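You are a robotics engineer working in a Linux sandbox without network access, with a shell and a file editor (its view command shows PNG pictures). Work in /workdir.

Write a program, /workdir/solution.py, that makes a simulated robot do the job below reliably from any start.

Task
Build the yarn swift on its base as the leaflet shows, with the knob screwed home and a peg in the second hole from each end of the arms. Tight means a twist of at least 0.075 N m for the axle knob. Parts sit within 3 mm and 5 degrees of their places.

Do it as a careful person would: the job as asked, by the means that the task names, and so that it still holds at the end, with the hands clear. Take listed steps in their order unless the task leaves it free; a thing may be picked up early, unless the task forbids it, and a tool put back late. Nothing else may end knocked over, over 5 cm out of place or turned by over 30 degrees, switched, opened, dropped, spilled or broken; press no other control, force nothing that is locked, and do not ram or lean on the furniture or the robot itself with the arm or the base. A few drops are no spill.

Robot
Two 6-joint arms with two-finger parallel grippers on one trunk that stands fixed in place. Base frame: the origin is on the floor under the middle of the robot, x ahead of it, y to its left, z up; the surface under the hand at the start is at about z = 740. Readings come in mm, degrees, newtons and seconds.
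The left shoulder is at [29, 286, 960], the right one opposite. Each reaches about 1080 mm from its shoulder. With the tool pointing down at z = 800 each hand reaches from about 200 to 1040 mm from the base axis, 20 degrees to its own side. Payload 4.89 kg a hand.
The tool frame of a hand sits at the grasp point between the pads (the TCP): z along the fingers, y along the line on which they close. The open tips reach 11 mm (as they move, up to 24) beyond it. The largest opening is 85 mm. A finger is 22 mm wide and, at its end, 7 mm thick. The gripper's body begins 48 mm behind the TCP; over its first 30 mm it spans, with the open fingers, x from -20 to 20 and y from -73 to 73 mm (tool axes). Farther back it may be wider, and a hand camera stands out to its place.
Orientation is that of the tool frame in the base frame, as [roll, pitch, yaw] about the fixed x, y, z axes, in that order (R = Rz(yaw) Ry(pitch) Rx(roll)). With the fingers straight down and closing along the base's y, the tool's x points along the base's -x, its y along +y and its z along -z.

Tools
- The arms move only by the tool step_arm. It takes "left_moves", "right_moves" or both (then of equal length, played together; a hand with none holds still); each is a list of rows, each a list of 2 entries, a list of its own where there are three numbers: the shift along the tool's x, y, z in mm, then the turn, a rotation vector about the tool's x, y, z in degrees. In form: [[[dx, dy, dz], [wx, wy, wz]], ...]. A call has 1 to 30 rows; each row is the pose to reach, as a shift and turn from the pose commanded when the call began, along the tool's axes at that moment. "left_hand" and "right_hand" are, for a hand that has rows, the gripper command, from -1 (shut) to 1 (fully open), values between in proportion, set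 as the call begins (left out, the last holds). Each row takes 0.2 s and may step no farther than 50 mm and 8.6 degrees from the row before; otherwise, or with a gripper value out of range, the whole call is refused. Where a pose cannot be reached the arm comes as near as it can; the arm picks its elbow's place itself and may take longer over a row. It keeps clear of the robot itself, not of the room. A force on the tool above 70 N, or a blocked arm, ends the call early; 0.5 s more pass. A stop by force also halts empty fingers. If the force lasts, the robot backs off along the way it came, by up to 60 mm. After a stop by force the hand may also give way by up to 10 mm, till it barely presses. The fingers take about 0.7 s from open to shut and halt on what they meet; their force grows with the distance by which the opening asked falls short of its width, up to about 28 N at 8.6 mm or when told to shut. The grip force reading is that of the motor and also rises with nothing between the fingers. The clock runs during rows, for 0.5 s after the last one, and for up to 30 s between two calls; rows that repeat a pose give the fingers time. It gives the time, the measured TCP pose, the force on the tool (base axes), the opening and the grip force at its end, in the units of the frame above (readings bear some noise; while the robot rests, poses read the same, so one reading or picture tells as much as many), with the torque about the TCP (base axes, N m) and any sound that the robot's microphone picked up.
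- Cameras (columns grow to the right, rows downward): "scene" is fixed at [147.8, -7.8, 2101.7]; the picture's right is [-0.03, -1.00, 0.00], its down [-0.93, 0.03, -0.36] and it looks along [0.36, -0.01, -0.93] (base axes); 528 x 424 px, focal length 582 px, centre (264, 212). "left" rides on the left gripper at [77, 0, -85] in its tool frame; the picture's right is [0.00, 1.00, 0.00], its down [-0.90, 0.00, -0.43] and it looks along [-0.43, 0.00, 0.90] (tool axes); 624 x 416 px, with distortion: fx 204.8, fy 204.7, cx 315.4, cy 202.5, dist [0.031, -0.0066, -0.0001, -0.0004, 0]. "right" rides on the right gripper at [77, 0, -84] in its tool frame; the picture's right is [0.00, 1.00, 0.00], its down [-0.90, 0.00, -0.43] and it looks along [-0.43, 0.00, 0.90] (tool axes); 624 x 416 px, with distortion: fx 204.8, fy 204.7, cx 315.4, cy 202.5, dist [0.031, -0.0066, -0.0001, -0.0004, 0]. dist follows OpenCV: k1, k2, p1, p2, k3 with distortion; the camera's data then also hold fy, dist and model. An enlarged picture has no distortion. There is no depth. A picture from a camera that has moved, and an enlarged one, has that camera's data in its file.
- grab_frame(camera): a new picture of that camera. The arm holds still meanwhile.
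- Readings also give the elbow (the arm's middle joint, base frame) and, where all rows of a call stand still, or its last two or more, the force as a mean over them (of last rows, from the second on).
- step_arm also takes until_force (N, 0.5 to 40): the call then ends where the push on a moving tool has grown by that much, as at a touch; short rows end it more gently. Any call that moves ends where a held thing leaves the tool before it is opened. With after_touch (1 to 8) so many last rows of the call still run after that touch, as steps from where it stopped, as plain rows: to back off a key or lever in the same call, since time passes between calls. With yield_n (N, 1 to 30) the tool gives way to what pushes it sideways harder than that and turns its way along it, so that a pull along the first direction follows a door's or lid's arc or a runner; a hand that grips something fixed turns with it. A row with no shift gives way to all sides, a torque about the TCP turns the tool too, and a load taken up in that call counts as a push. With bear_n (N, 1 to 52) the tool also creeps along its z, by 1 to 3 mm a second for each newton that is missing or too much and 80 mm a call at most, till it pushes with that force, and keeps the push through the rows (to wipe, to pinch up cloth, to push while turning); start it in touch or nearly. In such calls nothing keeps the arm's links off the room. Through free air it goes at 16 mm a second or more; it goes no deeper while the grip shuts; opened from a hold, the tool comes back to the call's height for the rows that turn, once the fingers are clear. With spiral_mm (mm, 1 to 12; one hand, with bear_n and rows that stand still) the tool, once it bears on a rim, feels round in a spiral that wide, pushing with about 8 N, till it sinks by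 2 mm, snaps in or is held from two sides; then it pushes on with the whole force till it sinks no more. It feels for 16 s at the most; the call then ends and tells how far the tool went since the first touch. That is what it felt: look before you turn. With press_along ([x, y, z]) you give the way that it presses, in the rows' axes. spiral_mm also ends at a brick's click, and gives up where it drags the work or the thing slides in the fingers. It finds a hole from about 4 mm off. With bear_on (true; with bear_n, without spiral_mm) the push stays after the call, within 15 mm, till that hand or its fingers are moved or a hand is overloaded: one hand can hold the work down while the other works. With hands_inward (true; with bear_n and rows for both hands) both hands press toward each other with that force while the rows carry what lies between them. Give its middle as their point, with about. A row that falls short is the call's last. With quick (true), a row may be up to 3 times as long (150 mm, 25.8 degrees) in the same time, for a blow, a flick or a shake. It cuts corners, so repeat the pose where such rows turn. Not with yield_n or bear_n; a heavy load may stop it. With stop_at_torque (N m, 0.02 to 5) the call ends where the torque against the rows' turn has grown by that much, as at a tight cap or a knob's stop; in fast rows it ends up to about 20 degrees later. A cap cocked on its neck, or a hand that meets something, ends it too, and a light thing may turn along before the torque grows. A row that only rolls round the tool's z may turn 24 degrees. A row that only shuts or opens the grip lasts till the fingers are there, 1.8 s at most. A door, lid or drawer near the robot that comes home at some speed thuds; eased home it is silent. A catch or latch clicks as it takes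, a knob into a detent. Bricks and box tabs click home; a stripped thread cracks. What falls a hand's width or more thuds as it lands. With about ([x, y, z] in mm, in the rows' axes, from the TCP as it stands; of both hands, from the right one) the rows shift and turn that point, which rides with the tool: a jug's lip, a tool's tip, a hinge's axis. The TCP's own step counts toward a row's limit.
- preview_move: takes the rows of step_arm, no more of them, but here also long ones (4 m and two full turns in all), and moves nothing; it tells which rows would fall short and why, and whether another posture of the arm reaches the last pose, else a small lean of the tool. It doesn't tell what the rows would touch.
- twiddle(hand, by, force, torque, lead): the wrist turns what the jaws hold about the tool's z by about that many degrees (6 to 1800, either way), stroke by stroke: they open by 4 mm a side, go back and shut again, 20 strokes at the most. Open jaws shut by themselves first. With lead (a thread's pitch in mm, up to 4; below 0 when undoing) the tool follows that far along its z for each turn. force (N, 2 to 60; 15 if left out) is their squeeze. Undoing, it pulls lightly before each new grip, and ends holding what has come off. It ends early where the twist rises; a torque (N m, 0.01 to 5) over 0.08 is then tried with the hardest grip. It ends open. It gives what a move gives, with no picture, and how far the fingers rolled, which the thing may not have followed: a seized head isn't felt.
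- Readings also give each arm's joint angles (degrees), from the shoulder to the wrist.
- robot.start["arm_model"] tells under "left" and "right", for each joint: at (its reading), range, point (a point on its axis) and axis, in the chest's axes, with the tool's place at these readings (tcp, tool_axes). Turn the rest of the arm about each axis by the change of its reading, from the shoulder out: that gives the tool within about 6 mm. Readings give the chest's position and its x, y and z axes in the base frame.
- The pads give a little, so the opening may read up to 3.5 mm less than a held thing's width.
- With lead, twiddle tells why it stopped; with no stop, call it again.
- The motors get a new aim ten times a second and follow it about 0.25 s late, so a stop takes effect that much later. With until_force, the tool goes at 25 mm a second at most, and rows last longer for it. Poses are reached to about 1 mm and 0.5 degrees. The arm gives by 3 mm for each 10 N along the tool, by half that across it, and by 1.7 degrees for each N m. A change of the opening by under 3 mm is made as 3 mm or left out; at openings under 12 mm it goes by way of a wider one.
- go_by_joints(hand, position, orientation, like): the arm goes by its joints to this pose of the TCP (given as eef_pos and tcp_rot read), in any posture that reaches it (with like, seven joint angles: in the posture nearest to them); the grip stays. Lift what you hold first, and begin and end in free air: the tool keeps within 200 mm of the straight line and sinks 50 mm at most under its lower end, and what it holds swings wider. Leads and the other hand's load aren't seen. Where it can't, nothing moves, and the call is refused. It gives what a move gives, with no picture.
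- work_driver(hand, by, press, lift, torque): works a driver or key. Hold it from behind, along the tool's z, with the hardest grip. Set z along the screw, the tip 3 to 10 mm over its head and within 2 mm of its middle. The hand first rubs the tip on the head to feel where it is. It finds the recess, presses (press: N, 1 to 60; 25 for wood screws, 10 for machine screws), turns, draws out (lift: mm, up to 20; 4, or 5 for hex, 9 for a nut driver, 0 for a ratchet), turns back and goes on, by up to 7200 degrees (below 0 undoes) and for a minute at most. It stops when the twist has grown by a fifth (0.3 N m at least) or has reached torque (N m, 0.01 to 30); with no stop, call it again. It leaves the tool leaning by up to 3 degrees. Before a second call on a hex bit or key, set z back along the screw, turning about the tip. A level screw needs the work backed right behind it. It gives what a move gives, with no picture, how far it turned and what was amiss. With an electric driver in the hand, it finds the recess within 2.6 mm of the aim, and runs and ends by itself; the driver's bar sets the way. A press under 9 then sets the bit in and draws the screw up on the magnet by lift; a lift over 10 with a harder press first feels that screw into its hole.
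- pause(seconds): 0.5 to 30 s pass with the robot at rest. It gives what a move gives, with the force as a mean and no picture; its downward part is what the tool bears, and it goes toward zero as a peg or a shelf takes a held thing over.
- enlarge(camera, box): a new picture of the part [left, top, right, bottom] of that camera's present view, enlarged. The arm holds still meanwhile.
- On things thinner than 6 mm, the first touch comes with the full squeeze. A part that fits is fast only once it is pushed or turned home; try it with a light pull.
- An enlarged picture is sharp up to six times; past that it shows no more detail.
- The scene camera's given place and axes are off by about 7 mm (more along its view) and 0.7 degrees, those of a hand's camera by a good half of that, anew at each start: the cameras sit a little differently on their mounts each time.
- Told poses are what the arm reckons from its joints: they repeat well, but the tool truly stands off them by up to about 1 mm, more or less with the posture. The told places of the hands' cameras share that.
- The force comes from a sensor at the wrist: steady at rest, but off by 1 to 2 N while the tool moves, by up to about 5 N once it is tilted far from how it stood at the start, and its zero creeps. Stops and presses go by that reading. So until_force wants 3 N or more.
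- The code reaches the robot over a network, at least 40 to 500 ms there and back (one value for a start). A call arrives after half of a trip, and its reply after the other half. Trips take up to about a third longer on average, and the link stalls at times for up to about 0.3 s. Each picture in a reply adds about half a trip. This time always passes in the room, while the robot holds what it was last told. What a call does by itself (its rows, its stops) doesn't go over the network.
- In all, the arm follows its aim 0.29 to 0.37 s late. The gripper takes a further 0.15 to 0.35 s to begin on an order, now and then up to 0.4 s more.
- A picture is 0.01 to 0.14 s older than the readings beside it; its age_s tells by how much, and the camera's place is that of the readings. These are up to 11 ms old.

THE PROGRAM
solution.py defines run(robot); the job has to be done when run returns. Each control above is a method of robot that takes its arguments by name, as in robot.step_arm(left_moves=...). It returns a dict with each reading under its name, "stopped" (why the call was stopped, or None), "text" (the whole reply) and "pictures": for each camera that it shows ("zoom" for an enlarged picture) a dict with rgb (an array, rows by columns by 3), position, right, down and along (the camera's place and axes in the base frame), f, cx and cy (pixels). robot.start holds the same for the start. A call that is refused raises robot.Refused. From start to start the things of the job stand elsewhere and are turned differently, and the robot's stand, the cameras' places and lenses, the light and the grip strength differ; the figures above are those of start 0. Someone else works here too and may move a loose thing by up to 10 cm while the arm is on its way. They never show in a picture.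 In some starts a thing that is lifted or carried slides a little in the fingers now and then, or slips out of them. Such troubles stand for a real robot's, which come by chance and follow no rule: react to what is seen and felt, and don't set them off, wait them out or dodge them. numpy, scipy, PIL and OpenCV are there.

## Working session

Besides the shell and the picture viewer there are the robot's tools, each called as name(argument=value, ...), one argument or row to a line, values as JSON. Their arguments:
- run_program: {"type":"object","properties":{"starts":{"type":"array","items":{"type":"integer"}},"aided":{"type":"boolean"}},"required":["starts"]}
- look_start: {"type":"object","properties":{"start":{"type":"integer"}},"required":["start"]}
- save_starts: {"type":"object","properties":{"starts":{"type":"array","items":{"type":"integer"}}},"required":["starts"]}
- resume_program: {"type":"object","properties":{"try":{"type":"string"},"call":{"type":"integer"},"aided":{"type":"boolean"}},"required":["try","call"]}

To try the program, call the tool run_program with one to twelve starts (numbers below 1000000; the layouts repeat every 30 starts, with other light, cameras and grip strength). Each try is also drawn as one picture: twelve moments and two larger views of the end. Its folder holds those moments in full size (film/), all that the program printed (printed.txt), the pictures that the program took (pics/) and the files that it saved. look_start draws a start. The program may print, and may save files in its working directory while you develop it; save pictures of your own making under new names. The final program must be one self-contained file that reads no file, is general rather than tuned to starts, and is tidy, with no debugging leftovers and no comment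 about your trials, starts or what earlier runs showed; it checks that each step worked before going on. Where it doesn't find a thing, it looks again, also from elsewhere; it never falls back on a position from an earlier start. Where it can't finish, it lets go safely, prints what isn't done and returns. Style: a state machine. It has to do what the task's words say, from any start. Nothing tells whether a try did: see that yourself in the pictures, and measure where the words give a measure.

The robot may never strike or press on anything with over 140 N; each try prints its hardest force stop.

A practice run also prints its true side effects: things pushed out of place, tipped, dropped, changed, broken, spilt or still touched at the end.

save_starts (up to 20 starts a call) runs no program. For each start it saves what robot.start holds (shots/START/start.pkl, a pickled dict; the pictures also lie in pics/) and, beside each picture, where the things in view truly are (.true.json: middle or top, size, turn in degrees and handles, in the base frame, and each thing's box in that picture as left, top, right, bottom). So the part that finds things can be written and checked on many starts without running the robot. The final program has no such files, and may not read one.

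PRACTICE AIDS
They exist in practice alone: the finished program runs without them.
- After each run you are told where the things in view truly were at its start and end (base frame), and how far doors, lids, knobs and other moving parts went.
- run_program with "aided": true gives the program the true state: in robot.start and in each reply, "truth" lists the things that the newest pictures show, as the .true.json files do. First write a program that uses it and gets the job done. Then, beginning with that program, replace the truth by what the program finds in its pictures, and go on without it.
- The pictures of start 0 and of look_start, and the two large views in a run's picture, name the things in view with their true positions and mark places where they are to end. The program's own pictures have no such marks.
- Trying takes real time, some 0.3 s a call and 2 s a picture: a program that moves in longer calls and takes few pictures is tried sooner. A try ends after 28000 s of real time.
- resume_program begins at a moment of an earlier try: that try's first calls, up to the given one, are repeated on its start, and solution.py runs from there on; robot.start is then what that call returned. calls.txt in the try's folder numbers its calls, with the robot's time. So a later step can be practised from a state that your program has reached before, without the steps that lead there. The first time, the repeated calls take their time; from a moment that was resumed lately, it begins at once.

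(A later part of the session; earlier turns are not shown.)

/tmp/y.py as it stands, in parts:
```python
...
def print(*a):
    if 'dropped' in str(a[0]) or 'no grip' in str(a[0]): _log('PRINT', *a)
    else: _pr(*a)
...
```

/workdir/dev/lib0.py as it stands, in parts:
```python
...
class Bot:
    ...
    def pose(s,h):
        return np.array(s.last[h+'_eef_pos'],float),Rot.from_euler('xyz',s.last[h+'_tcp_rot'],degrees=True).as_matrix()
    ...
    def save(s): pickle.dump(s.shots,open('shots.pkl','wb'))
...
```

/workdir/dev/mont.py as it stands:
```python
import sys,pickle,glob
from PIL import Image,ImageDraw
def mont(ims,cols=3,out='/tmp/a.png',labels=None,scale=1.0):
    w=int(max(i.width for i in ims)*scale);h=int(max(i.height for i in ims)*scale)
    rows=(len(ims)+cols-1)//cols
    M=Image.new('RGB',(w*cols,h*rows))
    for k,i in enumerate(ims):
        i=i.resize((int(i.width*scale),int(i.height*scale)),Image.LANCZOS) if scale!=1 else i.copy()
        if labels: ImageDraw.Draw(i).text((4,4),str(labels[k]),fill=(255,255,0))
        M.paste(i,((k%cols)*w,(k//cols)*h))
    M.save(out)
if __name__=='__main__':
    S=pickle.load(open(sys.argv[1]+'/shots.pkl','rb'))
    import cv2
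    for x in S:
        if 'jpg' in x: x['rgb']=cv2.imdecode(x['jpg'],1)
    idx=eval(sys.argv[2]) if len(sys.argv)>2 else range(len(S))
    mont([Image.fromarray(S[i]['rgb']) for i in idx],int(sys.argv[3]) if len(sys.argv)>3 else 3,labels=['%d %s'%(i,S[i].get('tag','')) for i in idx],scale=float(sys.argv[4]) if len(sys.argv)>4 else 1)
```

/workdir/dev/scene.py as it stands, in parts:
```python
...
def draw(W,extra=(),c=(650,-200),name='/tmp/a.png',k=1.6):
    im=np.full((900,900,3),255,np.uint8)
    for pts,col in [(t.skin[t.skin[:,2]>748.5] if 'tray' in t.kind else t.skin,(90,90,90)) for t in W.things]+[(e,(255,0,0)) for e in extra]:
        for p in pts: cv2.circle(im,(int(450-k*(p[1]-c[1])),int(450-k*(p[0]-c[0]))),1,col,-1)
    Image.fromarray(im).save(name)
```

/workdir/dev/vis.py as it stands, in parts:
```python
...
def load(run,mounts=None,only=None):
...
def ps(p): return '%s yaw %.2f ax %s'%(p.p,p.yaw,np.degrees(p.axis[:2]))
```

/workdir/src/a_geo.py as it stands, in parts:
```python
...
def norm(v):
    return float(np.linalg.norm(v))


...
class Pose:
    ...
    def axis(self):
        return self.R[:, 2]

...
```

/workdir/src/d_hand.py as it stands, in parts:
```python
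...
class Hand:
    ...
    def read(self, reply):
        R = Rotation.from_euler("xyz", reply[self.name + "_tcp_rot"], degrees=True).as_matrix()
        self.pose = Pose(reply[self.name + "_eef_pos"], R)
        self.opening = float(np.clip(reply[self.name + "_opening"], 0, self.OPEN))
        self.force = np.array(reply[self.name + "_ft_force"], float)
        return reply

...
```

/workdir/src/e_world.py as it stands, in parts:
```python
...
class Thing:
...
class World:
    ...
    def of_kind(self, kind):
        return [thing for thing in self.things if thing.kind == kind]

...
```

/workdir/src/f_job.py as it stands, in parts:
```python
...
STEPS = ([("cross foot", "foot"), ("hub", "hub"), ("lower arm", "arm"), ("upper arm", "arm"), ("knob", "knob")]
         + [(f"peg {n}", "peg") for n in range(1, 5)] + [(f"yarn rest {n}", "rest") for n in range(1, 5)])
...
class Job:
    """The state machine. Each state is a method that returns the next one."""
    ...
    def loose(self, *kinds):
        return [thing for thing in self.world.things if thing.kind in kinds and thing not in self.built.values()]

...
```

```bash
cd /workdir && cat > dev/moved.py <<'E'
import pickle,sys,numpy as np
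# when did the base or the arms' yaw change
for d in sys.argv[1:]:
    S=pickle.load(open(d+'/shots.pkl','rb')); last={}
    print(d)
    for i,s in enumerate(S):
        for t in s.get('truth') or []:
            if t['name']=='swift base' or t['name']=='swift arm' and t['tilt']<90 and abs(t['centre'][2]-809)<3:
                k=t['name']; v=np.array([*t['centre'][:2],t['yaw']])
                if k in last and np.abs(v-last[k][0]).max()>1.9: print('  ',k,last[k][0],'->',v,'pics',last[k][1],i,s['hand'],s['tag'])
                if k not in last or np.abs(v-last[k][0]).max()>1.9: last[k]=[v,i]
                last[k][1]=i
E
python dev/moved.py runs/026_start*  runs/024_start* runs/021_start*
```

```text
runs/026_start102
   swift arm [728. 258.   5.] -> [737. 208.  -4.] pics 54 62 left lower arm/grasp
   swift arm [737. 208.  -4.] -> [ 702. -101.  -45.] pics 62 66 left lower arm/check
   swift arm [ 702. -101.  -45.] -> [703. -99. -45.] pics 158 159 right peg 4/inspect
runs/026_start105
   swift arm [799. 424.  -7.] -> [805. 387. -13.] pics 54 62 left lower arm/grasp
   swift arm [805. 387. -13.] -> [802. 101. -45.] pics 62 66 left lower arm/check
   swift arm [802. 101. -45.] -> [803.  99. -45.] pics 82 83 left upper arm/check
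   swift arm [803.  99. -45.] -> [805. 100. -45.] pics 103 104 left knob/check
   swift base [802. 100. -90.] -> [805. 101. -91.] pics 103 104 left knob/check
runs/026_start90
   swift arm [646. 288.   5.] -> [650. 270.   1.] pics 61 69 left lower arm/grasp
   swift arm [650. 270.   1.] -> [652. -49. -45.] pics 69 73 left lower arm/check
runs/026_start91
   swift arm [651. 226.   5.] -> [654. 183.  -5.] pics 54 62 left lower arm/grasp
   swift arm [654. 183.  -5.] -> [652. -50. -45.] pics 62 66 left lower arm/check
   swift arm [652. -50. -45.] -> [651. -50. -22.] pics 143 144 right peg 3/remeasure
   swift base [652. -50. -90.] -> [649. -50. -91.] pics 174 175 left peg 4/grasp
runs/026_start93
   swift arm [659. 318.   0.] -> [653. -50. -45.] pics 54 70 left lower arm/check
runs/026_start95
   swift arm [705. 372.  -4.] -> [707. 354.  -7.] pics 68 76 left lower arm/grasp
   swift arm [707. 354.  -7.] -> [703.  -1. -45.] pics 76 80 left lower arm/check
   swift arm [703.  -1. -45.] -> [702.  -1. -20.] pics 300 301 left peg 3/remeasure
   swift arm [702.  -1. -20.] -> [702.   1. -14.] pics 320 321 right peg 3/inspect
   swift arm [702.   1. -14.] -> [702.   1.  10.] pics 356 357 right peg 4/remeasure
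runs/026_start98
   swift arm [645. 348.   6.] -> [658. 246. -32.] pics 65 73 left lower arm/grasp
   swift arm [658. 246. -32.] -> [652.  48. -45.] pics 73 77 left lower arm/check
   swift base [652.  50. -90.] -> [652.  48. -90.] pics 110 111 right knob/check
runs/026_start99
   swift arm [666. 401.   2.] -> [652.  49. -45.] pics 83 95 left lower arm/check
   swift arm [652.  49. -45.] -> [661.  56. -54.] pics 204 205 left peg 4/inspect
   swift base [652.  50. -90.] -> [661.  56. -97.] pics 204 205 left peg 4/inspect
runs/024_start60
   swift arm [646. 289.   5.] -> [652. -50. -45.] pics 38 42 left lower arm/check
   swift arm [652. -50. -45.] -> [653. -48. -45.] pics 50 51 left upper arm/check
   swift base [652. -50. -90.] -> [653. -48. -90.] pics 50 51 left upper arm/check
runs/024_start74
   swift arm [794. 268.   1.] -> [ 803. -100.  -45.] pics 38 42 left lower arm/check
runs/024_start76
   swift arm [747. 322.   3.] -> [752.  -1. -45.] pics 38 42 left lower arm/check
   swift arm [752.  -1. -45.] -> [750.   0. -46.] pics 59 60 right knob/check
   swift base [752.   0. -90.] -> [749.   0. -92.] pics 59 60 right knob/check
runs/024_start78
   swift arm [693. 358.  -1.] -> [701.   0. -45.] pics 38 42 left lower arm/check
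   swift arm [701.   0. -45.] -> [703.   0. -45.] pics 50 51 left upper arm/check
   swift arm [703.   0. -45.] -> [701.   0. -45.] pics 59 60 right knob/check
runs/021_start60
runs/021_start62
   swift arm [768. 254.  -5.] -> [ 753. -100.  -45.] pics 38 42 left lower arm/check
   swift arm [ 753. -100.  -45.] -> [ 754. -102.  -44.] pics 50 51 left upper arm/check
   swift base [ 752. -100.  -90.] -> [ 753. -103.  -90.] pics 50 51 left upper arm/check
runs/021_start64
   swift arm [716. 443.   1.] -> [702. 100. -45.] pics 38 42 left lower arm/check
runs/021_start66
   swift arm [655. 260.  -7.] -> [652. -99. -45.] pics 38 42 left lower arm/check
runs/021_start67
   swift arm [655. 294.   0.] -> [653. -50. -45.] pics 38 42 left lower arm/check
   swift arm [653. -50. -45.] -> [651. -51. -45.] pics 50 51 left upper arm/check
runs/021_start70
   swift arm [784. 277.  -1.] -> [803.   0. -45.] pics 45 49 left lower arm/check
runs/021_start71
   swift arm [756. 438.   5.] -> [754.  98. -45.] pics 38 42 left lower arm/check
   swift base [752. 100. -90.] -> [753.  98. -90.] pics 41 42 left lower arm/check
   swift arm [754.  98. -45.] -> [752.  98. -45.] pics 50 51 left upper arm/check
runs/021_start73
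   swift arm [805. 438.   5.] -> [802. 101. -45.] pics 38 42 left lower arm/check
   swift arm [802. 101. -45.] -> [801.  99. -45.] pics 50 51 left upper arm/check
   swift arm [801.  99. -45.] -> [802. 101. -45.] pics 119 120 right yarn rest 2/check
```

```bash
cd /workdir && python dev/mont.py 026_start99 "[199,201,203,204,205,206]" 3 0.75; cat dev/vis.py dev/scene.py
```

```text
import sys,pickle,glob,time
sys.path.insert(0,'/workdir/dev')
from mont import mont
from PIL import Image
for f in sorted(glob.glob('/workdir/src/*.py')): exec(compile(open(f).read(),f,'exec'))
np.set_printoptions(precision=2,suppress=True,linewidth=200)
def load(run,mounts=None,only=None):
    S=pickle.load(open(glob.glob('/workdir/runs/%s*/shots.pkl'%run)[0],'rb'))
    mounts=mounts or {'left':Pose(),'right':Pose()}
    V=[]
    for i,s in enumerate(S):
        if s['hand']=='scene' or (only is not None and i not in only): V.append(None);continue
        if 'jpg' in s: s['rgb']=cv2.imdecode(s['jpg'],1)
        v=View(s,Pose(*s['pose']),s.get('opening',85),Pose(*s['mount']) if 'mount' in s else mounts[s['hand']],np.array(s.get('cast',np.zeros(2))));v.tool=Pose(*s['pose']);v.s=s;v.tag=s['tag'];v.truth=s.get('truth');v.hand=s['hand']
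        V.append(v)
    return V,mounts
def overlay(v,items,k=2,crop=None,others=()):
    im=cv2.resize(np.clip(v.rgb,0,255).astype(np.uint8),None,fx=k,fy=k,interpolation=cv2.INTER_CUBIC)
    allp=[]
    for shape,pose in items:
        s=EdgeSearch(v,shape,pose,1.5,others)
        if not len(s.points): continue
        g,w=s.misfit(pose,0.3)
        for p,ww in zip((s.pixels+0.5)*k-0.5,w):
            cv2.circle(im,(int(round(p[0]*16)),int(round(p[1]*16))),20,(0,255,0) if ww>0.4 else (255,0,0),-1,cv2.LINE_AA,4);allp.append(p)
    im=Image.fromarray(im)
    if crop is not None:
        P,w,h=crop;c=(v.project(np.array(P,float))+0.5)*k
        im=im.crop((int(c[0]-w/2),int(c[1]-h/2),int(c[0]+w/2),int(c[1]+h/2)))
    return im
def ps(p): return '%s yaw %.2f ax %s'%(p.p,p.yaw,np.degrees(p.axis[:2]))
# exec after vis.py: world(layout) from truth, plan picture
import json
_N = {'cross foot':'foot','swift hub':'hub','swift arm':'arm','skein peg':'peg','yarn rest':'rest','axle knob':'knob','swift base':'base','arm board':'arm tray','fittings board':'fittings tray'}
def world(start):
    S=pickle.load(open('/workdir/shots/%d/start.pkl'%start,'rb')); T={}
    for f in glob.glob('/workdir/shots/%d/pics/*.true.json'%start):
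        d=json.load(open(f))
        for t in (d if isinstance(d,list) else d['things']):
            if t['name'] in _N: T[t['name'],tuple(t['centre'])]=t
    W=World()
    for (n,c),t in T.items():
        k=_N[n]; p=np.array(c,float); yaw=t['yaw']
        if k=='base': p[2]=752
        if 'tray' in k: p[2]=748; yaw+=90
        if k=='knob': p[2]=758
        W.things.append(Thing(k,Pose(p,turn(Z,yaw))))
    class R: start=S
    return W,R,[Hand(R,'left'),Hand(R,'right')]
def draw(W,extra=(),c=(650,-200),name='/tmp/a.png',k=1.6):
    im=np.full((900,900,3),255,np.uint8)
    for pts,col in [(t.skin[t.skin[:,2]>748.5] if 'tray' in t.kind else t.skin,(90,90,90)) for t in W.things]+[(e,(255,0,0)) for e in extra]:
        for p in pts: cv2.circle(im,(int(450-k*(p[1]-c[1])),int(450-k*(p[0]-c[0]))),1,col,-1)
    Image.fromarray(im).save(name)Traceback (most recent call last):
  File "/workdir/dev/mont.py", line 13, in <module>
    S=pickle.load(open(sys.argv[1]+'/shots.pkl','rb'))
                  ~~~~^^^^^^^^^^^^^^^^^^^^^^^^^^^^^^^
FileNotFoundError: [Errno 2] No such file or directory: '026_start99/shots.pkl'
```

View /tmp/a.png

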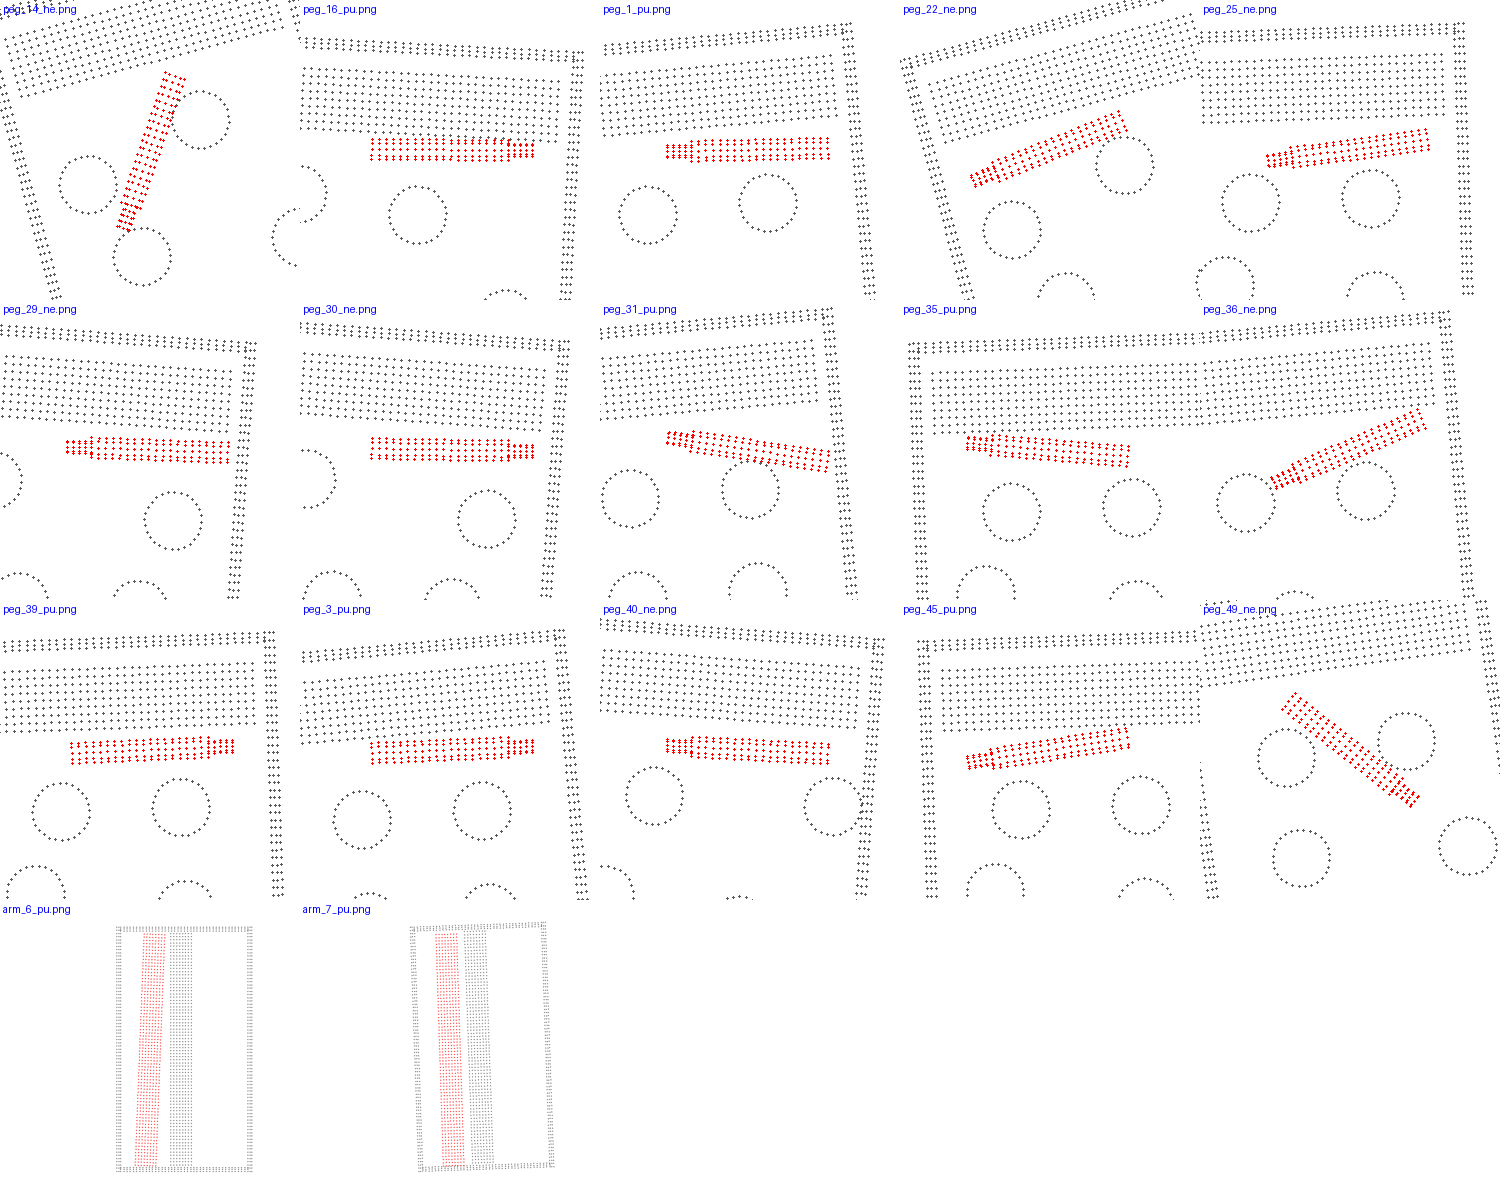

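```bash
cd /workdir && python dev/mont.py runs/026_start99 "[199,201,203,204,205,206]" 3 0.75
```

```text
(no output)
```

View /tmp/a.png

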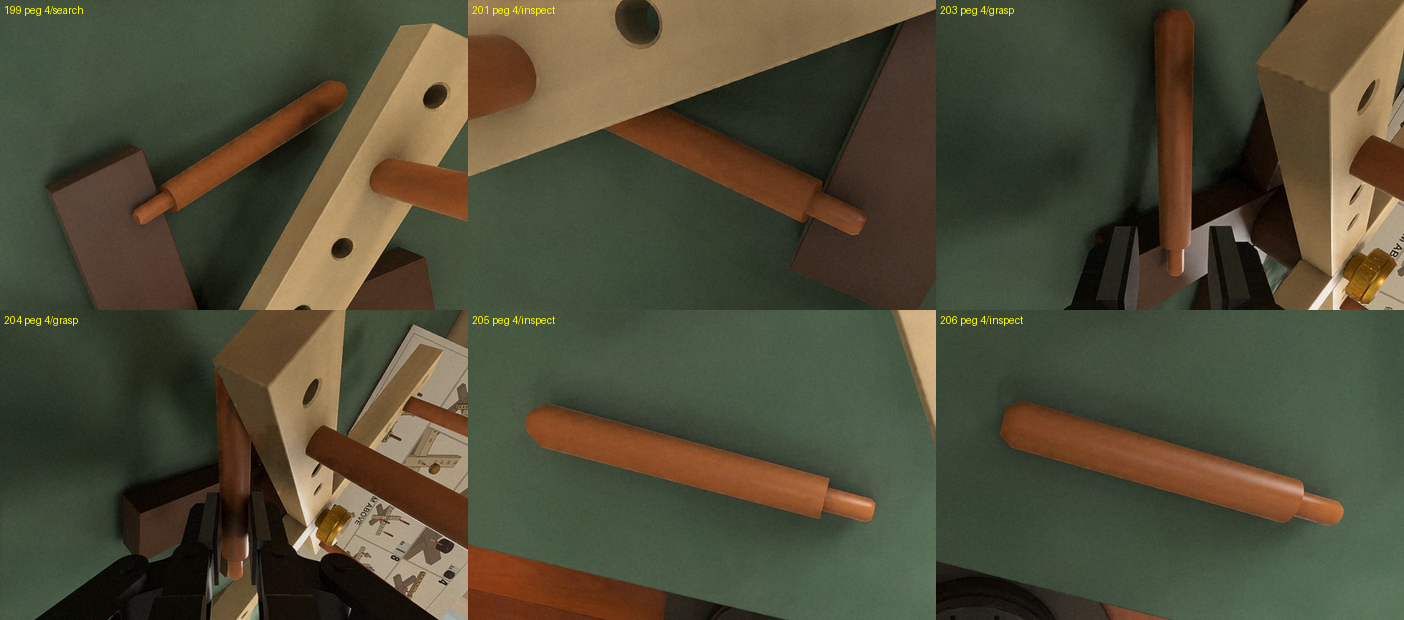

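```bash
cd /workdir && f(){ sed -n $2 runs/026_start$1/log.txt | sed 's/\[0\.[0-9]*, [0-9., ]*\] //' | cut -c1-210; echo; }; f 91 323,345p; f 93 105,128p; f 102 280,305p
```

```text
[535 1224s] == peg 4 choose left pic 172
[535 1224s] == peg 4 inspect left pic 172
[539 1237s]   refit peg True s0.76 n127 [746.59 -61.66 770.8 ] y-71.4 ax[ 18.2 -54.3] d [ 0.81  0.56 -0.59] T[ 0.6  0.3 -0.2] y-161.0 t90
[539 1237s]   plan right peg [ 782.62 -213.04  755.12] y-90.0 ax[ -0.  -57.3] grip 4
[539 1237s]   plan left peg [746.59 -61.66 770.8 ] y-71.4 ax[ 18.2 -54.3] grip 20
[539 1237s] == peg 4 grasp left pic 174
[541 1249s]   refit peg True s0.75 n130  [746.85 -61.   770.76] y-71.3 ax[ 18.3 -54.3] d [ 0.26  0.66 -0.03] T[ 0.8  1.  -0.2] y-161.0 t90
[542 1252s]   . step_arm {'until_force': 7} [739.9, -9.9, 787.5] F [-1.2, -1.9, 1.0] T [0.27, -0.28, -0.06] op 25.6  
[546 1257s]   hold s0.11/0.53 [-49.07  -0.65  16.14] d [ 1.63 -0.65 -3.14] [-0.02 -3.53  0.44] alt [ 1.63 -0.65 -3.14] [-0.02 -3.53  0.44] T[ 4.5  3.6 13.1] y-146.0 t103
[546 1257s] == peg 4 set_down left pic 176
[546 1257s] PRINT peg 4: there is no free way for the hand
[546 1257s] == peg 4 recover left pic 176
[548 1264s] == peg 4 align left pic 176
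[548 1264s] == peg 4 set_down left pic 176
[548 1264s] PRINT peg 4: there is no free way for the hand
[548 1264s] == peg 4 recover left pic 176
[549 1268s] == peg 4 align left pic 176
[549 1268s] == peg 4 set_down left pic 176
[549 1268s] PRINT peg 4: there is no free way for the hand
[549 1268s] == peg 4 recover left pic 176
[550 1272s] == peg 4 set_down left pic 176
[550 1272s] PRINT peg 4: there is no free way for the hand
[550 1272s] == peg 4 recover left pic 176

[207 447s]   hold s0.67/0.69 [38.89  0.36 24.88] d [-0.01 -0.32  0.12] [-0.06 -0.06 -0.12] alt [-1.21 -0.19  1.51] [-0.17 -2.69  0.23] T[0.7 0.3 1.3] y-44.0 t45
[209 456s]   . step_arm {'until_force': 8} [601.9, -68.2, 954.9] F T [-0.04, 0.08, 0.12] op 58.3  
[216 470s]   hold s0.57/0.58 [40.44 -0.98 17.83] d [ 0.28 -0.98  0.46] [0.03 0.03 0.09] alt [ 0.24 -1.01  0.63] [-0.07  0.18  0.13] T[ 0.6 -0.7 -0.5] y-45.0 t45
[216 470s] == lower arm align left pic 67
[220 475s]   refit base True s0.61 n296  [652.93 -49.97 752.26] y89.5 ax[ 0.1 -0.2] d [-0.65 -1.02 -0.65] T[-0.1  0.   0.3] y-90.0 t0
[222 477s]   hold s0.62/0.63 [40.57 -0.84 17.65] d [ 0.14  0.13 -0.17] [-0.02  0.19  0.06] alt [ 0.17  0.13 -0.23] [-0.09  0.35  0.07] T[ 0.3 -0.8  0.9] y-45.0 t0
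[225 482s]   settle x3 goal [682.09 -78.44 864.7 ] miss [0.01 0.34 0.2 ] [-0.05  0.04 -0.11] slack/roll [116.67  16.4 ]
[225 482s] == lower arm insert left pic 70
[226 485s]   . step_arm {'until_force': 5} [682.2, -78.6, 828.3] F [-0.2, 0.1, 0.9] T [-0.06, -0.04, 0.0] op 32.0 stopped in row 11 (left hand): the force on the tool changed 
[226 485s] == lower arm release left pic 70
[229 490s] == lower arm check left pic 70
[233 494s]   refit arm True s0.65 n992 [652.93 -50.24 809.81] y134.3 ax[ 0.1 -0. ] d [-0.09 -0.04 -0.11] T[-0.1 -0.2  0.8] y-45.0 t0
[233 494s] == upper arm choose left pic 72
[233 494s] == upper arm inspect left pic 72
[237 500s]   refit arm True s0.63 n830 [680.2   99.93 757.46] y-32.9 ax[13.9 21.8]v d [ 0.03 -0.8  -1.04] T[-0.8 -0.1  1.5] y-33.0 t153
[237 500s] == upper arm choose left pic 74
[237 500s] PRINT upper arm: no hand gets at the part
[237 500s] == upper arm recover left pic 74
[241 531s] == upper arm remeasure left pic 74
[245 535s]   refit base True s0.68 n370 [652.51 -49.91 752.19] y89.6 ax[-0.1 -0.1] d [-0.43  0.06 -0.07] T[-0.5  0.1  0.2] y-90.0 t0
[245 535s]   refit base True s0.68 n371  [652.51 -49.89 752.19] y89.6 ax[-0.1 -0.1] d [ 0.01  0.01 -0.  ] T[-0.5  0.1  0.2] y-90.0 t0
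[245 535s]   refit arm True s0.65 n936 [652.9  -50.35 809.67] y134.3 ax[0.5 0.4] d [ 0.39 -0.18 -0.06] T[-0.1 -0.4  0.7] y-45.0 t0
[245 535s]   refit arm True s0.65 n936  [652.9  -50.35 809.67] y134.3 ax[0.5 0.4] d [-0. -0. -0.] T[-0.1 -0.4  0.7] y-45.0 t0
[245 535s] == upper arm choose left pic 76

[470 1050s] == peg 4 choose right pic 155
[470 1050s] == peg 4 inspect right pic 155
[474 1056s]   refit peg True s0.69 n260 [ 758.17 -256.58  747.74] y136.0 ax[-39.5 -41.5]v d [-0.01 -0.58 -0.09] T[ 0.2 -0.6  0.7] y137.0 t90
[474 1056s]   plan right peg [ 526.44 -216.26  755.22] y90.0 ax[ 0.  57.3] grip 3
[474 1056s]   plan right peg [ 758.17 -256.58  747.74] y136.0 ax[-39.5 -41.5]v grip 17
[474 1056s] == peg 4 grasp right pic 157
[476 1064s]   refit peg True s0.74 n127  [ 758.25 -256.59  747.65] y136.4 ax[-39.5 -41.5]v d [ 0.09 -0.   -0.09] T[ 0.3 -0.6  0.6] y137.0 t90
[477 1067s]   . step_arm {'until_force': 7} [748.2, -267.9, 767.1] F [-0.8, 0.7, 0.8] T [-0.1, -0.12, -0.03] op 32.8  
[481 1072s]   hold s0.66/0.65 [-14.9    0.13  19.89] d [-0.05  0.13  0.23] [-0.    0.23 -0.13] alt [ 0.24  0.15 -0.32] [-0.02  0.76 -0.16] T[ 0.3 -0.   0.6] y137.0 t90
[481 1072s] == peg 4 set_down right pic 159
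[484 1085s]   . step_arm {'until_force': 4} [662.0, -268.3, 769.4] F [-1.4, 0.0, -0.5] T [0.02, -0.19, 0.04] op 14.0 stopped in row 10 (right hand): the force on the tool change 
[487 1090s] == peg 4 choose right pic 159
[487 1090s] == peg 4 inspect right pic 159
[491 1096s]   refit peg True s0.68 n238 [ 648.05 -281.47  746.46] y-88.1 ax[57.3  2. ]v d [ 1.1  -4.73 -5.07] T[ 1.   0.5 -0.5] y-88.0 t90
[491 1096s] == peg 4 choose right pic 161
[491 1096s] PRINT peg 4: no hand gets at the part
[491 1096s] == peg 4 recover right pic 161
[495 1132s] == peg 4 remeasure right pic 161
[499 1139s]   refit base True s0.66 n257 [703.56 -98.82 751.72] y90.0 ax[ 0. -0.] d [ 0.38  1.47 -0.07] T[ 0.6  0.2 -0.3] y-90.0 t0
[499 1139s]   refit base True s0.66 n258  [703.55 -98.81 751.72] y90.0 ax[ 0. -0.] d [-0.    0.01 -0.  ] T[ 0.6  0.2 -0.3] y-90.0 t0
[499 1139s]   refit arm True s0.64 n777 [703.06 -98.55 809.37] y-135.6 ax[0.1 0.2]v d [0.31 0.31 0.45] T[0.1 0.4 0.4] y-45.0 t0
[499 1139s]   refit arm True s0.64 n785  [703.04 -98.6  809.29] y-135.6 ax[0.1 0.2]v d [-0.02 -0.05 -0.08] T[0.  0.4 0.3] y-45.0 t0
[499 1139s]   refit arm True s0.64 n756 [703.2  -98.57 810.  ] y135.3 ax[-0.4 -0.1] d [0.62 0.83 0.22] T[0.2 0.4 1. ] y-45.0 t0
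[499 1139s]   refit arm True s0.65 n743  [703.2  -98.62 810.12] y135.3 ax[-0.4 -0.1] d [ 0.01 -0.05  0.12] T[0.2 0.4 1.1] y-45.0 t0
[499 1139s] == peg 4 choose right pic 163
[499 1139s] == peg 4 inspect right pic 163
```

```bash
cd /workdir && f(){ sed -n $2 runs/026_start$1/log.txt | sed 's/\[0\.[0-9]*, [0-9., ]*\] //' | cut -c1-190; echo; }; f 90 151,300p | grep -v "choose\|recover"
```

```text
[275 554s] == knob inspect right pic 93
[279 559s]   refit knob True s0.81 n205 [ 521.43 -422.64  758.57] y-2.9 ax[ 0. -0.] d [-0.21  0.26  0.04] T[-0.6  0.4  0.6] y-88.0 t0
[279 559s]   plan right knob [ 521.43 -422.64  758.57] y-2.9 ax[ 0. -0.] grip 0
[279 559s] == knob grasp right pic 95
[281 561s]   refit knob True s0.81 n97  [ 521.81 -422.69  758.48] y-2.9 ax[-0. -0.] d [ 0.37 -0.05 -0.09] T[-0.2  0.3  0.5] y-88.0 t0
[282 564s]   . step_arm {'until_force': 7} [522.2, -423.1, 777.9] F [0.4, -0.5, -0.4] T op 48.2  
[285 569s]   . step_arm {} [522.3, -422.8, 827.1] F [0.1, 0.6, -0.7] T [-0.09, 0.0, -0.02] op 0.0 stopped in row 7 (right hand): the held thing left the tool; 
[285 569s] PRINT knob: the right hand was stopped: stopped in row 7 (right hand): the held thing left the tool; the commanded pose is now the measured one
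[287 573s] == knob search right pic 96
[291 577s]   suspects knob [ 523.11 -413.2   758.25] y1.4 ax[-0. -0.]; [ 522.38 -414.45  762.49] y110.4 ax[-5.4 31.5] TRUTH [([523.0, -414.0, 758.0], -88.0, 0)]
[295 586s]   refit knob True s0.65 n217 [ 522.93 -413.39  757.93] y1.4 ax[ 0. -0.] d [-0.18 -0.19 -0.32] T[-0.1  0.6 -0.1] y-88.0 t0
[295 586s] == knob inspect right pic 100
[299 591s]   refit knob True s0.82 n203 [ 523.12 -413.73  758.26] y0.2 ax[ 0. -0.] d [ 0.19 -0.34  0.33] T[0.1 0.3 0.3] y-88.0 t0
[299 591s]   plan right knob [ 523.12 -413.73  758.26] y0.2 ax[ 0. -0.] grip 0
[299 591s] == knob grasp right pic 102
[301 593s]   refit knob True s0.82 n97  [ 523.29 -413.66  758.22] y0.2 ax[-0.  0.] d [ 0.16  0.08 -0.04] T[0.3 0.3 0.2] y-88.0 t0
[302 596s]   . step_arm {'until_force': 7} [523.7, -414.0, 777.4] F [-0.3, -0.5, -0.2] T [0.08, -0.05, 0.01] op 50.0  
[305 601s]   . step_arm {} [523.2, -413.8, 827.8] F [-0.1, -0.9, -0.4] T [0.14, -0.01, -0.01] op 0.0 stopped in row 7 (right hand): the held thing left the tool; 
[305 601s] PRINT knob: the right hand was stopped: stopped in row 7 (right hand): the held thing left the tool; the commanded pose is now the measured one
[307 604s] == knob search right pic 103
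[311 609s]   suspects knob [ 524.02 -408.5   758.73] y0.2 ax[-0. -0.]; [ 523.43 -405.17  769.12] y-139.8 ax[-29.9 -29.1] TRUTH [([524.0, -409.0, 758.0], -92.0, 0)]
[315 618s]   refit knob True s0.68 n217 [ 523.88 -408.74  758.08] y0.6 ax[ 0. -0.] d [-0.14 -0.24 -0.65] T[-0.1  0.3  0.1] y-92.0 t0
[315 618s] == knob inspect right pic 107
[319 623s]   refit knob True s0.80 n204 [ 524.08 -408.81  758.7 ] y3.7 ax[ 0. -0.] d [ 0.2  -0.07  0.62] T[0.1 0.2 0.7] y-92.0 t0
[319 623s]   plan right knob [ 524.08 -408.81  758.7 ] y3.7 ax[ 0. -0.] grip 0
[319 623s] == knob grasp right pic 109
[321 625s]   refit knob True s0.83 n98  [ 524.24 -408.77  758.55] y3.7 ax[-0. -0.] d [ 0.15  0.04 -0.15] T[0.2 0.2 0.6] y-92.0 t0
[322 628s]   . step_arm {'until_force': 7} [524.0, -409.2, 778.1] F [0.3, -0.7, 0.0] T op 50.0  
[326 633s]   hold s0.81/0.82 [-0.31 -0.16 19.87] d [-0.11 -0.16  0.23] [ 0.07 -0.13  0.  ] alt [-0.83 -0.21  1.04] [ 0.33 -1.    0.01] T[0.1 0.8 0.1] y-91.0 t1
[326 633s] == knob align right pic 111
[329 638s]   DROP knob [ 584.3 -280.9  850.1]
[329 638s] PRINT knob: dropped
[331 642s] == knob search right pic 111
[335 646s]   suspects knob [ 563.22 -350.04  759.74] y-4.1 ax[-0.  0.]v; [ 563.97 -350.27  756.63] y-143.6 ax[-33.2 -20.6] TRUTH [([564.0, -351.0, 758.0], 9.0, 180)]
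[339 656s]   refit knob True s0.66 n227 [ 563.47 -350.89  757.83] y-2.6 ax[ 1.5 -2.3]v d [ 0.25 -0.84 -1.91] T[-0.5  0.1 -0.2] y9.0 t180
[339 656s] == knob inspect right pic 115
[343 661s]   refit knob True s0.80 n245 [ 563.38 -350.96  756.7 ] y-2.6 ax[ 0. -0.]v d [-0.09 -0.08 -1.14] T[-0.6  0.  -1.3] y9.0 t180
[343 661s]   plan right knob [ 563.38 -350.96  756.7 ] y-2.6 ax[ 0. -0.]v grip 4
[343 661s] == knob grasp right pic 117
[345 665s]   refit knob True s0.72 n113  [ 568.6  -351.86  756.8 ] y-2.6 ax[-0.1 -0.1]v d [ 5.22 -0.9   0.1 ] T[ 4.6 -0.9 -1.2] y9.0 t180
[345 665s] == knob inspect right pic 118
[349 670s]   refit knob True s0.79 n244 [ 563.43 -350.94  757.23] y-0.0 ax[ 0. -0.]v d [-5.17  0.92  0.43] T[-0.6  0.1 -0.8] y9.0 t180
[349 670s]   plan right knob [ 563.43 -350.94  757.23] y-0.0 ax[ 0. -0.]v grip 4
[349 670s] == knob grasp right pic 120
[351 674s]   refit knob True s0.70 n124  [ 565.86 -351.48  757.55] y-0.0 ax[-0.   0.1]v d [ 2.43 -0.53  0.32] T[ 1.9 -0.5 -0.5] y9.0 t180
[351 674s] == knob inspect right pic 121
[355 679s]   refit knob True s0.79 n245 [ 563.27 -350.83  757.28] y2.4 ax[0. 0.]v d [-2.59  0.65 -0.27] T[-0.7  0.2 -0.7] y9.0 t180
[355 679s]   plan right knob [ 563.27 -350.83  757.28] y2.4 ax[0. 0.]v grip 4
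[355 679s] == knob grasp right pic 123
[357 683s]   refit knob True s0.66 n125  [ 565.25 -351.48  757.63] y2.4 ax[-0.  -0.1]v d [ 1.98 -0.65  0.35] T[ 1.2 -0.5 -0.4] y9.0 t180
[358 686s]   . step_arm {'until_force': 7} [551.7, -350.0, 779.9] F [-0.9, 0.2, -0.4] T [-0.05, -0.16, 0.03] op 50.4  
[362 691s]   hold s0.83/0.85 [ 6.03 -0.43 24.63] d [-0.2  -0.43 -0.82] [-0.06  0.08  0.07] alt [ 0.76 -0.39 -2.1 ] [-0.14  0.64  0.18] T[ 1.  -0.1 -0.1] y9.0 t180
[362 691s] == knob set_down right pic 125
[364 700s]   . step_arm {'until_force': 4} [621.6, -216.3, 768.0] F [1.7, -1.3, 1.6] T [0.16, 0.12, -0.17] op 31.0 stopped in row 11 (right hand): the force on the tool change 
[367 704s] == knob inspect right pic 125
[371 712s]   refit knob True s0.43 n171 [ 598.26 -213.31  754.38] y95.0 ax[-56.8   7.1] d [-1.71  1.87 -0.44] T[-1.7 -7.3 -1.6] y-91.0 t90
[371 712s]   plan right knob [ 598.26 -213.31  754.38] y95.0 ax[-56.8   7.1] grip 6
[371 712s] == knob grasp right pic 127
[373 715s]   refit knob True s0.43 n97  [ 599.36 -208.91  754.37] y94.3 ax[-56.7   7.7] d [ 1.1   4.41 -0.  ] T[-0.6 -2.9 -1.6] y-91.0 t90
[373 715s] == knob inspect right pic 128
[377 719s]   refit knob True s0.81 n171 [ 599.41 -205.22  755.6 ] y92.6 ax[-57.3   0.7] d [0.05 3.69 1.23] T[-0.6  0.8 -0.4] y-91.0 t90
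[377 719s]   plan right knob [ 599.41 -205.22  755.6 ] y92.6 ax[-57.3   0.7] grip 6
[377 719s] == knob grasp right pic 130
[379 724s]   refit knob True s0.80 n97  [ 599.89 -205.06  755.43] y92.3 ax[-57.3   0.3] d [ 0.48  0.15 -0.17] T[-0.1  0.9 -0.6] y-91.0 t90
[380 727s]   . step_arm {'until_force': 7} [602.8, -210.2, 774.1] F [-0.9, 0.3, -0.3] T [-0.05, -0.13, -0.02] op 50.0  
[384 732s]   hold s0.83/0.84 [ 2.32 -0.26 18.75] d [-0.52 -0.26 -0.28] [0.   0.09 0.04] alt [-0.98 -0.29  0.37] [0.02 0.59 0.17] T[ 0.1  0.4 -0. ] y-94.0 t89
[384 732s] == knob set_down right pic 132
[386 740s]   . step_arm {'until_force': 4} [628.6, -218.2, 774.3] F [0.3, -0.4, 0.5] T [0.06, -0.03, 0.01] op 32.0 stopped in row 11 (right hand): the force on the tool change 
[389 745s] == knob inspect right pic 132
[393 749s]   refit knob True s0.76 n186 [ 629.49 -215.25  756.09] y0.8 ax[ 0.2 57.3] d [-0.2   0.58  0.51] T[-0.5  0.8  0.1] y180.0 t90
[393 749s]   plan right knob [ 629.49 -215.25  756.09] y0.8 ax[ 0.2 57.3] grip 4
[393 749s] == knob grasp right pic 134
[395 754s]   refit knob True s0.70 n124  [ 629.92 -215.37  756.08] y1.5 ax[-0.2 57.3] d [ 0.44 -0.13 -0.01] T[-0.1  0.6  0.1] y180.0 t90
[396 757s]   . step_arm {'until_force': 7} [629.7, -237.7, 769.6] F [-1.7, 0.3, -0.8] T [0.0, -0.2, -0.11] op 50.8  
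[398 760s] PRINT knob: the fingers shut to 0 mm on a part of 32 mm
[400 763s] == knob remeasure right pic 135
[404 770s]   refit base True s0.65 n292 [651.55 -49.04 752.04] y90.1 ax[0.  0.1] d [-0.23  0.32 -0.12] T[-0.4 -0.   0. ] y-90.0 t0
[404 770s]   refit base True s0.65 n295  [651.56 -49.03 752.02] y90.2 ax[0.  0.1] d [ 0.01  0.01 -0.02] T[-0.4 -0.   0. ] y-90.0 t0
[404 770s]   refit arm True s0.76 n814 [651.33 -49.67 809.07] y-135.3 ax[-0.2  0.1]v d [ 0.49 -0.24 -0.2 ] T[-0.7  0.3  0.1] y44.0 t180
[404 770s]   refit arm True s0.76 n815  [651.33 -49.67 809.07] y-135.3 ax[-0.2  0.1]v d [0. 0. 0.] T[-0.7  0.3  0.1] y44.0 t180
[404 770s]   refit arm True s0.74 n1009 [651.41 -49.2  809.14] y134.6 ax[-0.3 -0.2] d [-0.03 -0.68 -0.23] T[-0.6 -0.2  0.1] y-46.0 t0
[404 770s]   refit arm True s0.74 n1011  [651.42 -49.2  809.13] y134.6 ax[-0.3 -0.2] d [ 0.    0.   -0.01] T[-0.6 -0.2  0.1] y-46.0 t0
[404 770s] == knob inspect right pic 137
[408 779s]   refit knob False s0.32 n170 [ 631.93 -213.39  753.45] y26.5 ax[-2.  55.6] d [ 2.01  1.99 -2.63] T[ -2.1 -13.4  -2.6] y-127.0 t87
[408 779s] == knob search right pic 139
[412 783s]   suspects knob [ 633.48 -198.84  757.15] y-155.6 ax[-48.2  30.8] TRUTH [([634.0, -200.0, 756.0], -127.0, 87)]
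[416 793s]   refit knob True s0.69 n177 [ 633.57 -199.29  757.16] y-137.3 ax[-47.8  31.5] d [ 0.09 -0.45  0.01] T[-0.4  0.7  1.2] y-127.0 t87
[416 793s] == knob inspect right pic 143
[420 798s]   refit knob True s0.80 n172 [ 634.03 -199.32  756.03] y-142.0 ax[-47.6  31.7] d [ 0.46 -0.03 -1.13] T[0.  0.7 0. ] y-127.0 t87
[420 798s] == knob push right pic 145
[424 815s]   . step_arm {'until_force': 5} [660.2, -214.4, 769.8] F [0.2, -0.4, 0.3] T op 0.0  
[425 819s]   . step_arm {'until_force': 12} [619.7, -191.4, 769.1] F [0.0, -0.4, -0.3] T [0.04, -0.06, -0.01] op 0.0  
[426 821s] == knob search right pic 145
[430 825s]   suspects knob [ 601.01 -181.18  755.67] y149.0 ax[-49.   29.6] TRUTH [([602.0, -181.0, 756.0], -120.0, 90)]
[434 834s]   refit knob True s0.70 n168 [ 600.68 -181.13  756.99] y72.6 ax[-49.9  28.1] d [-0.33  0.05  1.33] T[-1.3 -0.1  1. ] y-120.0 t90
[434 834s] == knob inspect right pic 149
[438 839s]   refit knob True s0.79 n186 [ 601.09 -181.37  755.13] y61.7 ax[-49.9  28.1] d [ 0.41 -0.23 -1.87] T[-0.9 -0.4 -0.9] y-120.0 t90
[438 839s]   plan right knob [ 601.09 -181.37  755.13] y61.7 ax[-49.9  28.1] grip 6
[438 839s] == knob grasp right pic 151
[440 843s]   refit knob True s0.81 n98  [ 601.73 -181.36  755.03] y61.6 ax[-50.  28.] d [ 0.64  0.01 -0.1 ] T[-0.3 -0.4 -1. ] y-120.0 t90
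[441 846s]   . step_arm {'until_force': 7} [602.0, -187.6, 772.9] F [-0.3, -0.3, -0.5] T [0.03, -0.06, 0.03] op 41.0  
[445 851s]   hold s0.83/0.84 [ 2.87 -0.29 18.77] d [-0.25 -0.29  0.  ] [ 0.   -0.04 -0.05] alt [-0.49 -0.28  0.32] [ 0.01  0.07 -0.13] T[ 0.2  0.1 -1.2] y-119.0 t90
[445 851s] == knob set_down right pic 153
[447 858s]   . step_arm {'until_force': 4} [631.3, -218.3, 774.0] F [0.9, -0.1, 0.4] T op 31.7 stopped in row 11 (right hand): the force on the tool change 
[450 863s] == knob inspect right pic 153
[454 867s]   refit knob True s0.79 n186 [ 625.92 -214.87  756.45] y1.7 ax[-0.4 57.3] d [-4.37  0.56  1.19] T[-1.1  0.1  0.4] y-180.0 t90
[454 867s]   plan right knob [ 625.92 -214.87  756.45] y1.7 ax[-0.4 57.3] grip 4
[454 867s] == knob grasp right pic 155
[456 871s]   refit knob True s0.69 n124  [ 626.45 -215.01  756.43] y2.2 ax[-0.5 57.3] d [ 0.54 -0.14 -0.02] T[-0.5 -0.   0.4] y-180.0 t90
[457 874s]   . step_arm {'until_force': 7} [626.2, -237.3, 770.0] F [-1.4, -0.4, -0.5] T [0.02, -0.16, -0.08] op 50.8  
[461 880s]   hold s0.81/0.85 [ 6.45  0.   24.46] d [ 0.51  0.   -0.95] [-0.02  1.32  0.02] alt [ 0.51  0.   -0.95] [-0.02  1.32  0.02] T[-0.9  0.2  2. ] y179.0 t89
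[461 880s] == knob set_down right pic 157
[463 885s]   . step_arm {'until_force': 4} [628.0, -236.7, 770.6] F [-2.0, 0.7, 0.2] T [-0.08, -0.28, -0.19] op 31.0 stopped in row 11 (right hand): the force on the tool change 
[466 889s] == knob inspect right pic 157
[470 894s]   refit knob True s0.71 n188 [ 636.48 -214.89  755.59] y-0.1 ax[ 0.4 57.3] d [ 6.53  0.23 -1.96] T[-1.5  0.1 -0.4] y180.0 t90
[470 894s]   plan right knob [ 636.48 -214.89  755.59] y-0.1 ax[ 0.4 57.3] grip 4
[470 894s] == knob grasp right pic 159
[472 900s]   refit knob True s0.68 n124  [ 636.92 -214.92  755.61] y-0.4 ax[ 0.9 57.3] d [ 0.44 -0.03  0.02] T[-1.1  0.1 -0.4] y180.0 t90
[473 902s]   . step_arm {'until_force': 7} [636.6, -236.8, 769.8] F [-0.6, 1.0, -0.4] T [-0.12, -0.09, -0.01] op 50.0  
[476 906s]   . step_arm {} [636.6, -237.4, 789.3] F [-1.6, 0.5, -0.2] T [-0.07, -0.17, -0.13] op 0.0 stopped in row 3 (right hand): the held thing left the tool; 
[476 906s] PRINT knob: the right hand was stopped: stopped in row 3 (right hand): the held thing left the tool; the commanded pose is now the measured one
[478 910s] == knob search right pic 160
[482 917s]   suspects knob [ 635.82 -204.33  755.91] y131.9 ax[-38.9  42. ] TRUTH [([636.0, -205.0, 756.0], -136.0, 90)]
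[486 927s]   refit knob True s0.71 n177 [ 635.69 -204.15  756.5 ] y-137.0 ax[-40.  41.] d [-0.13  0.19  0.59] T[-0.3  0.9  0.5] y-136.0 t90
[486 927s] == knob give_up right pic 164
[486 927s] PRINT Not done: knob, peg 1, peg 2, peg 3, peg 4, yarn rest 1, yarn rest 2, yarn rest 3, yarn rest 4
[487 931s] real 1505 s cpu 318 s pics 164
```

```bash
cd /workdir && cat > dev/replay.py <<'E'
# exec after vis.py + scene.py: a Job with the world model of a picture of a run
def job_at(run,pic,layout=None):
    S=pickle.load(open(glob.glob('/workdir/runs/%s/shots.pkl'%run)[0],'rb'))
    layout=int(run.split('start')[1])%30 if layout is None else layout
    class R: start=pickle.load(open('/workdir/shots/%d/start.pkl'%layout,'rb')); Refused=KeyError
    J=Job(R); W=J.world
    W.things=[Thing(k,Pose(p,Rm)) for k,p,Rm in S[pic]['world']]
    J.base=W.of_kind('base')[0]; W.table=J.base.pose.p[2]-12; J.surveyed=True
    ax=J.base.pose.p
    def near(kind,z,r): return [t for t in W.of_kind(kind) if abs(t.pose.p[2]-z)<5 and abs(norm((t.pose.p-ax)[:2])-r)<8]
    for st,(k,z) in enumerate([('foot',752),('hub',781),('arm',809),('arm',809),('knob',830)]):
        c=[t for t in near(k,z,0) if k!='arm' or (t.pose.axis[2]>0)==(st==2)]
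        if c: J.built[st]=c[0]
    if 4 in J.built:
        holes=[(J.built[n],x) for n in (2,3) for x in (-130,130)]; pegs=near('peg',858,130)
        full=[(h,p) for h in holes for p in pegs if norm((h[0].pose(h[1]*X)-p.pose.p)[:2])<8]
        J.holes=[h for h,p in full]+[h for h in holes if h not in [h for h,p in full]]
        for n,(h,p) in enumerate(full): J.built[5+n]=p
        for n,(h,p) in enumerate(full):
            for r in near('rest',826,130):
                if norm((r.pose.p-p.pose.p)[:2])<5: J.built[9+n]=r
    for t in W.things: t.inspected=True
    return J
E
cat > /tmp/t.py <<'E'
for f in ('vis','scene','replay'): exec(open('dev/%s.py'%f).read())
ims=[]
for run,pic,c in (('026_start93',74,(680,100)),('026_start102',161,(650,-280)),('026_start90',133,(630,-200)),('026_start91',174,(740,-60))):
    J=job_at(run,pic); parts=J.loose(STEPS[J.step][1]); print(run,J.step,[ps(p.pose) for p in parts])
    draw(J.world,[p.skin for p in parts],c,'/tmp/b.png'); ims.append(Image.open('/tmp/b.png').resize((700,700)))
im=Image.new('RGB',(1400,1400))
for i,a in enumerate(ims): im.paste(a,(700*(i%2),700*(i//2)))
im.save('/tmp/a.png')
E
python /tmp/t.py
```

```text
026_start93 3 ['[680.2   99.93 757.46] yaw -32.87 ax [13.86 21.81]']
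026_start102 8 ['[ 648.05 -281.47  746.46] yaw -88.14 ax [57.26  2.03]']
026_start90 4 ['[ 629.69 -215.82  755.58] yaw 29.61 ax [-0.06 57.3 ]']
026_start91 8 ['[746.59 -61.66 770.8 ] yaw -71.43 ax [ 18.23 -54.32]']
```

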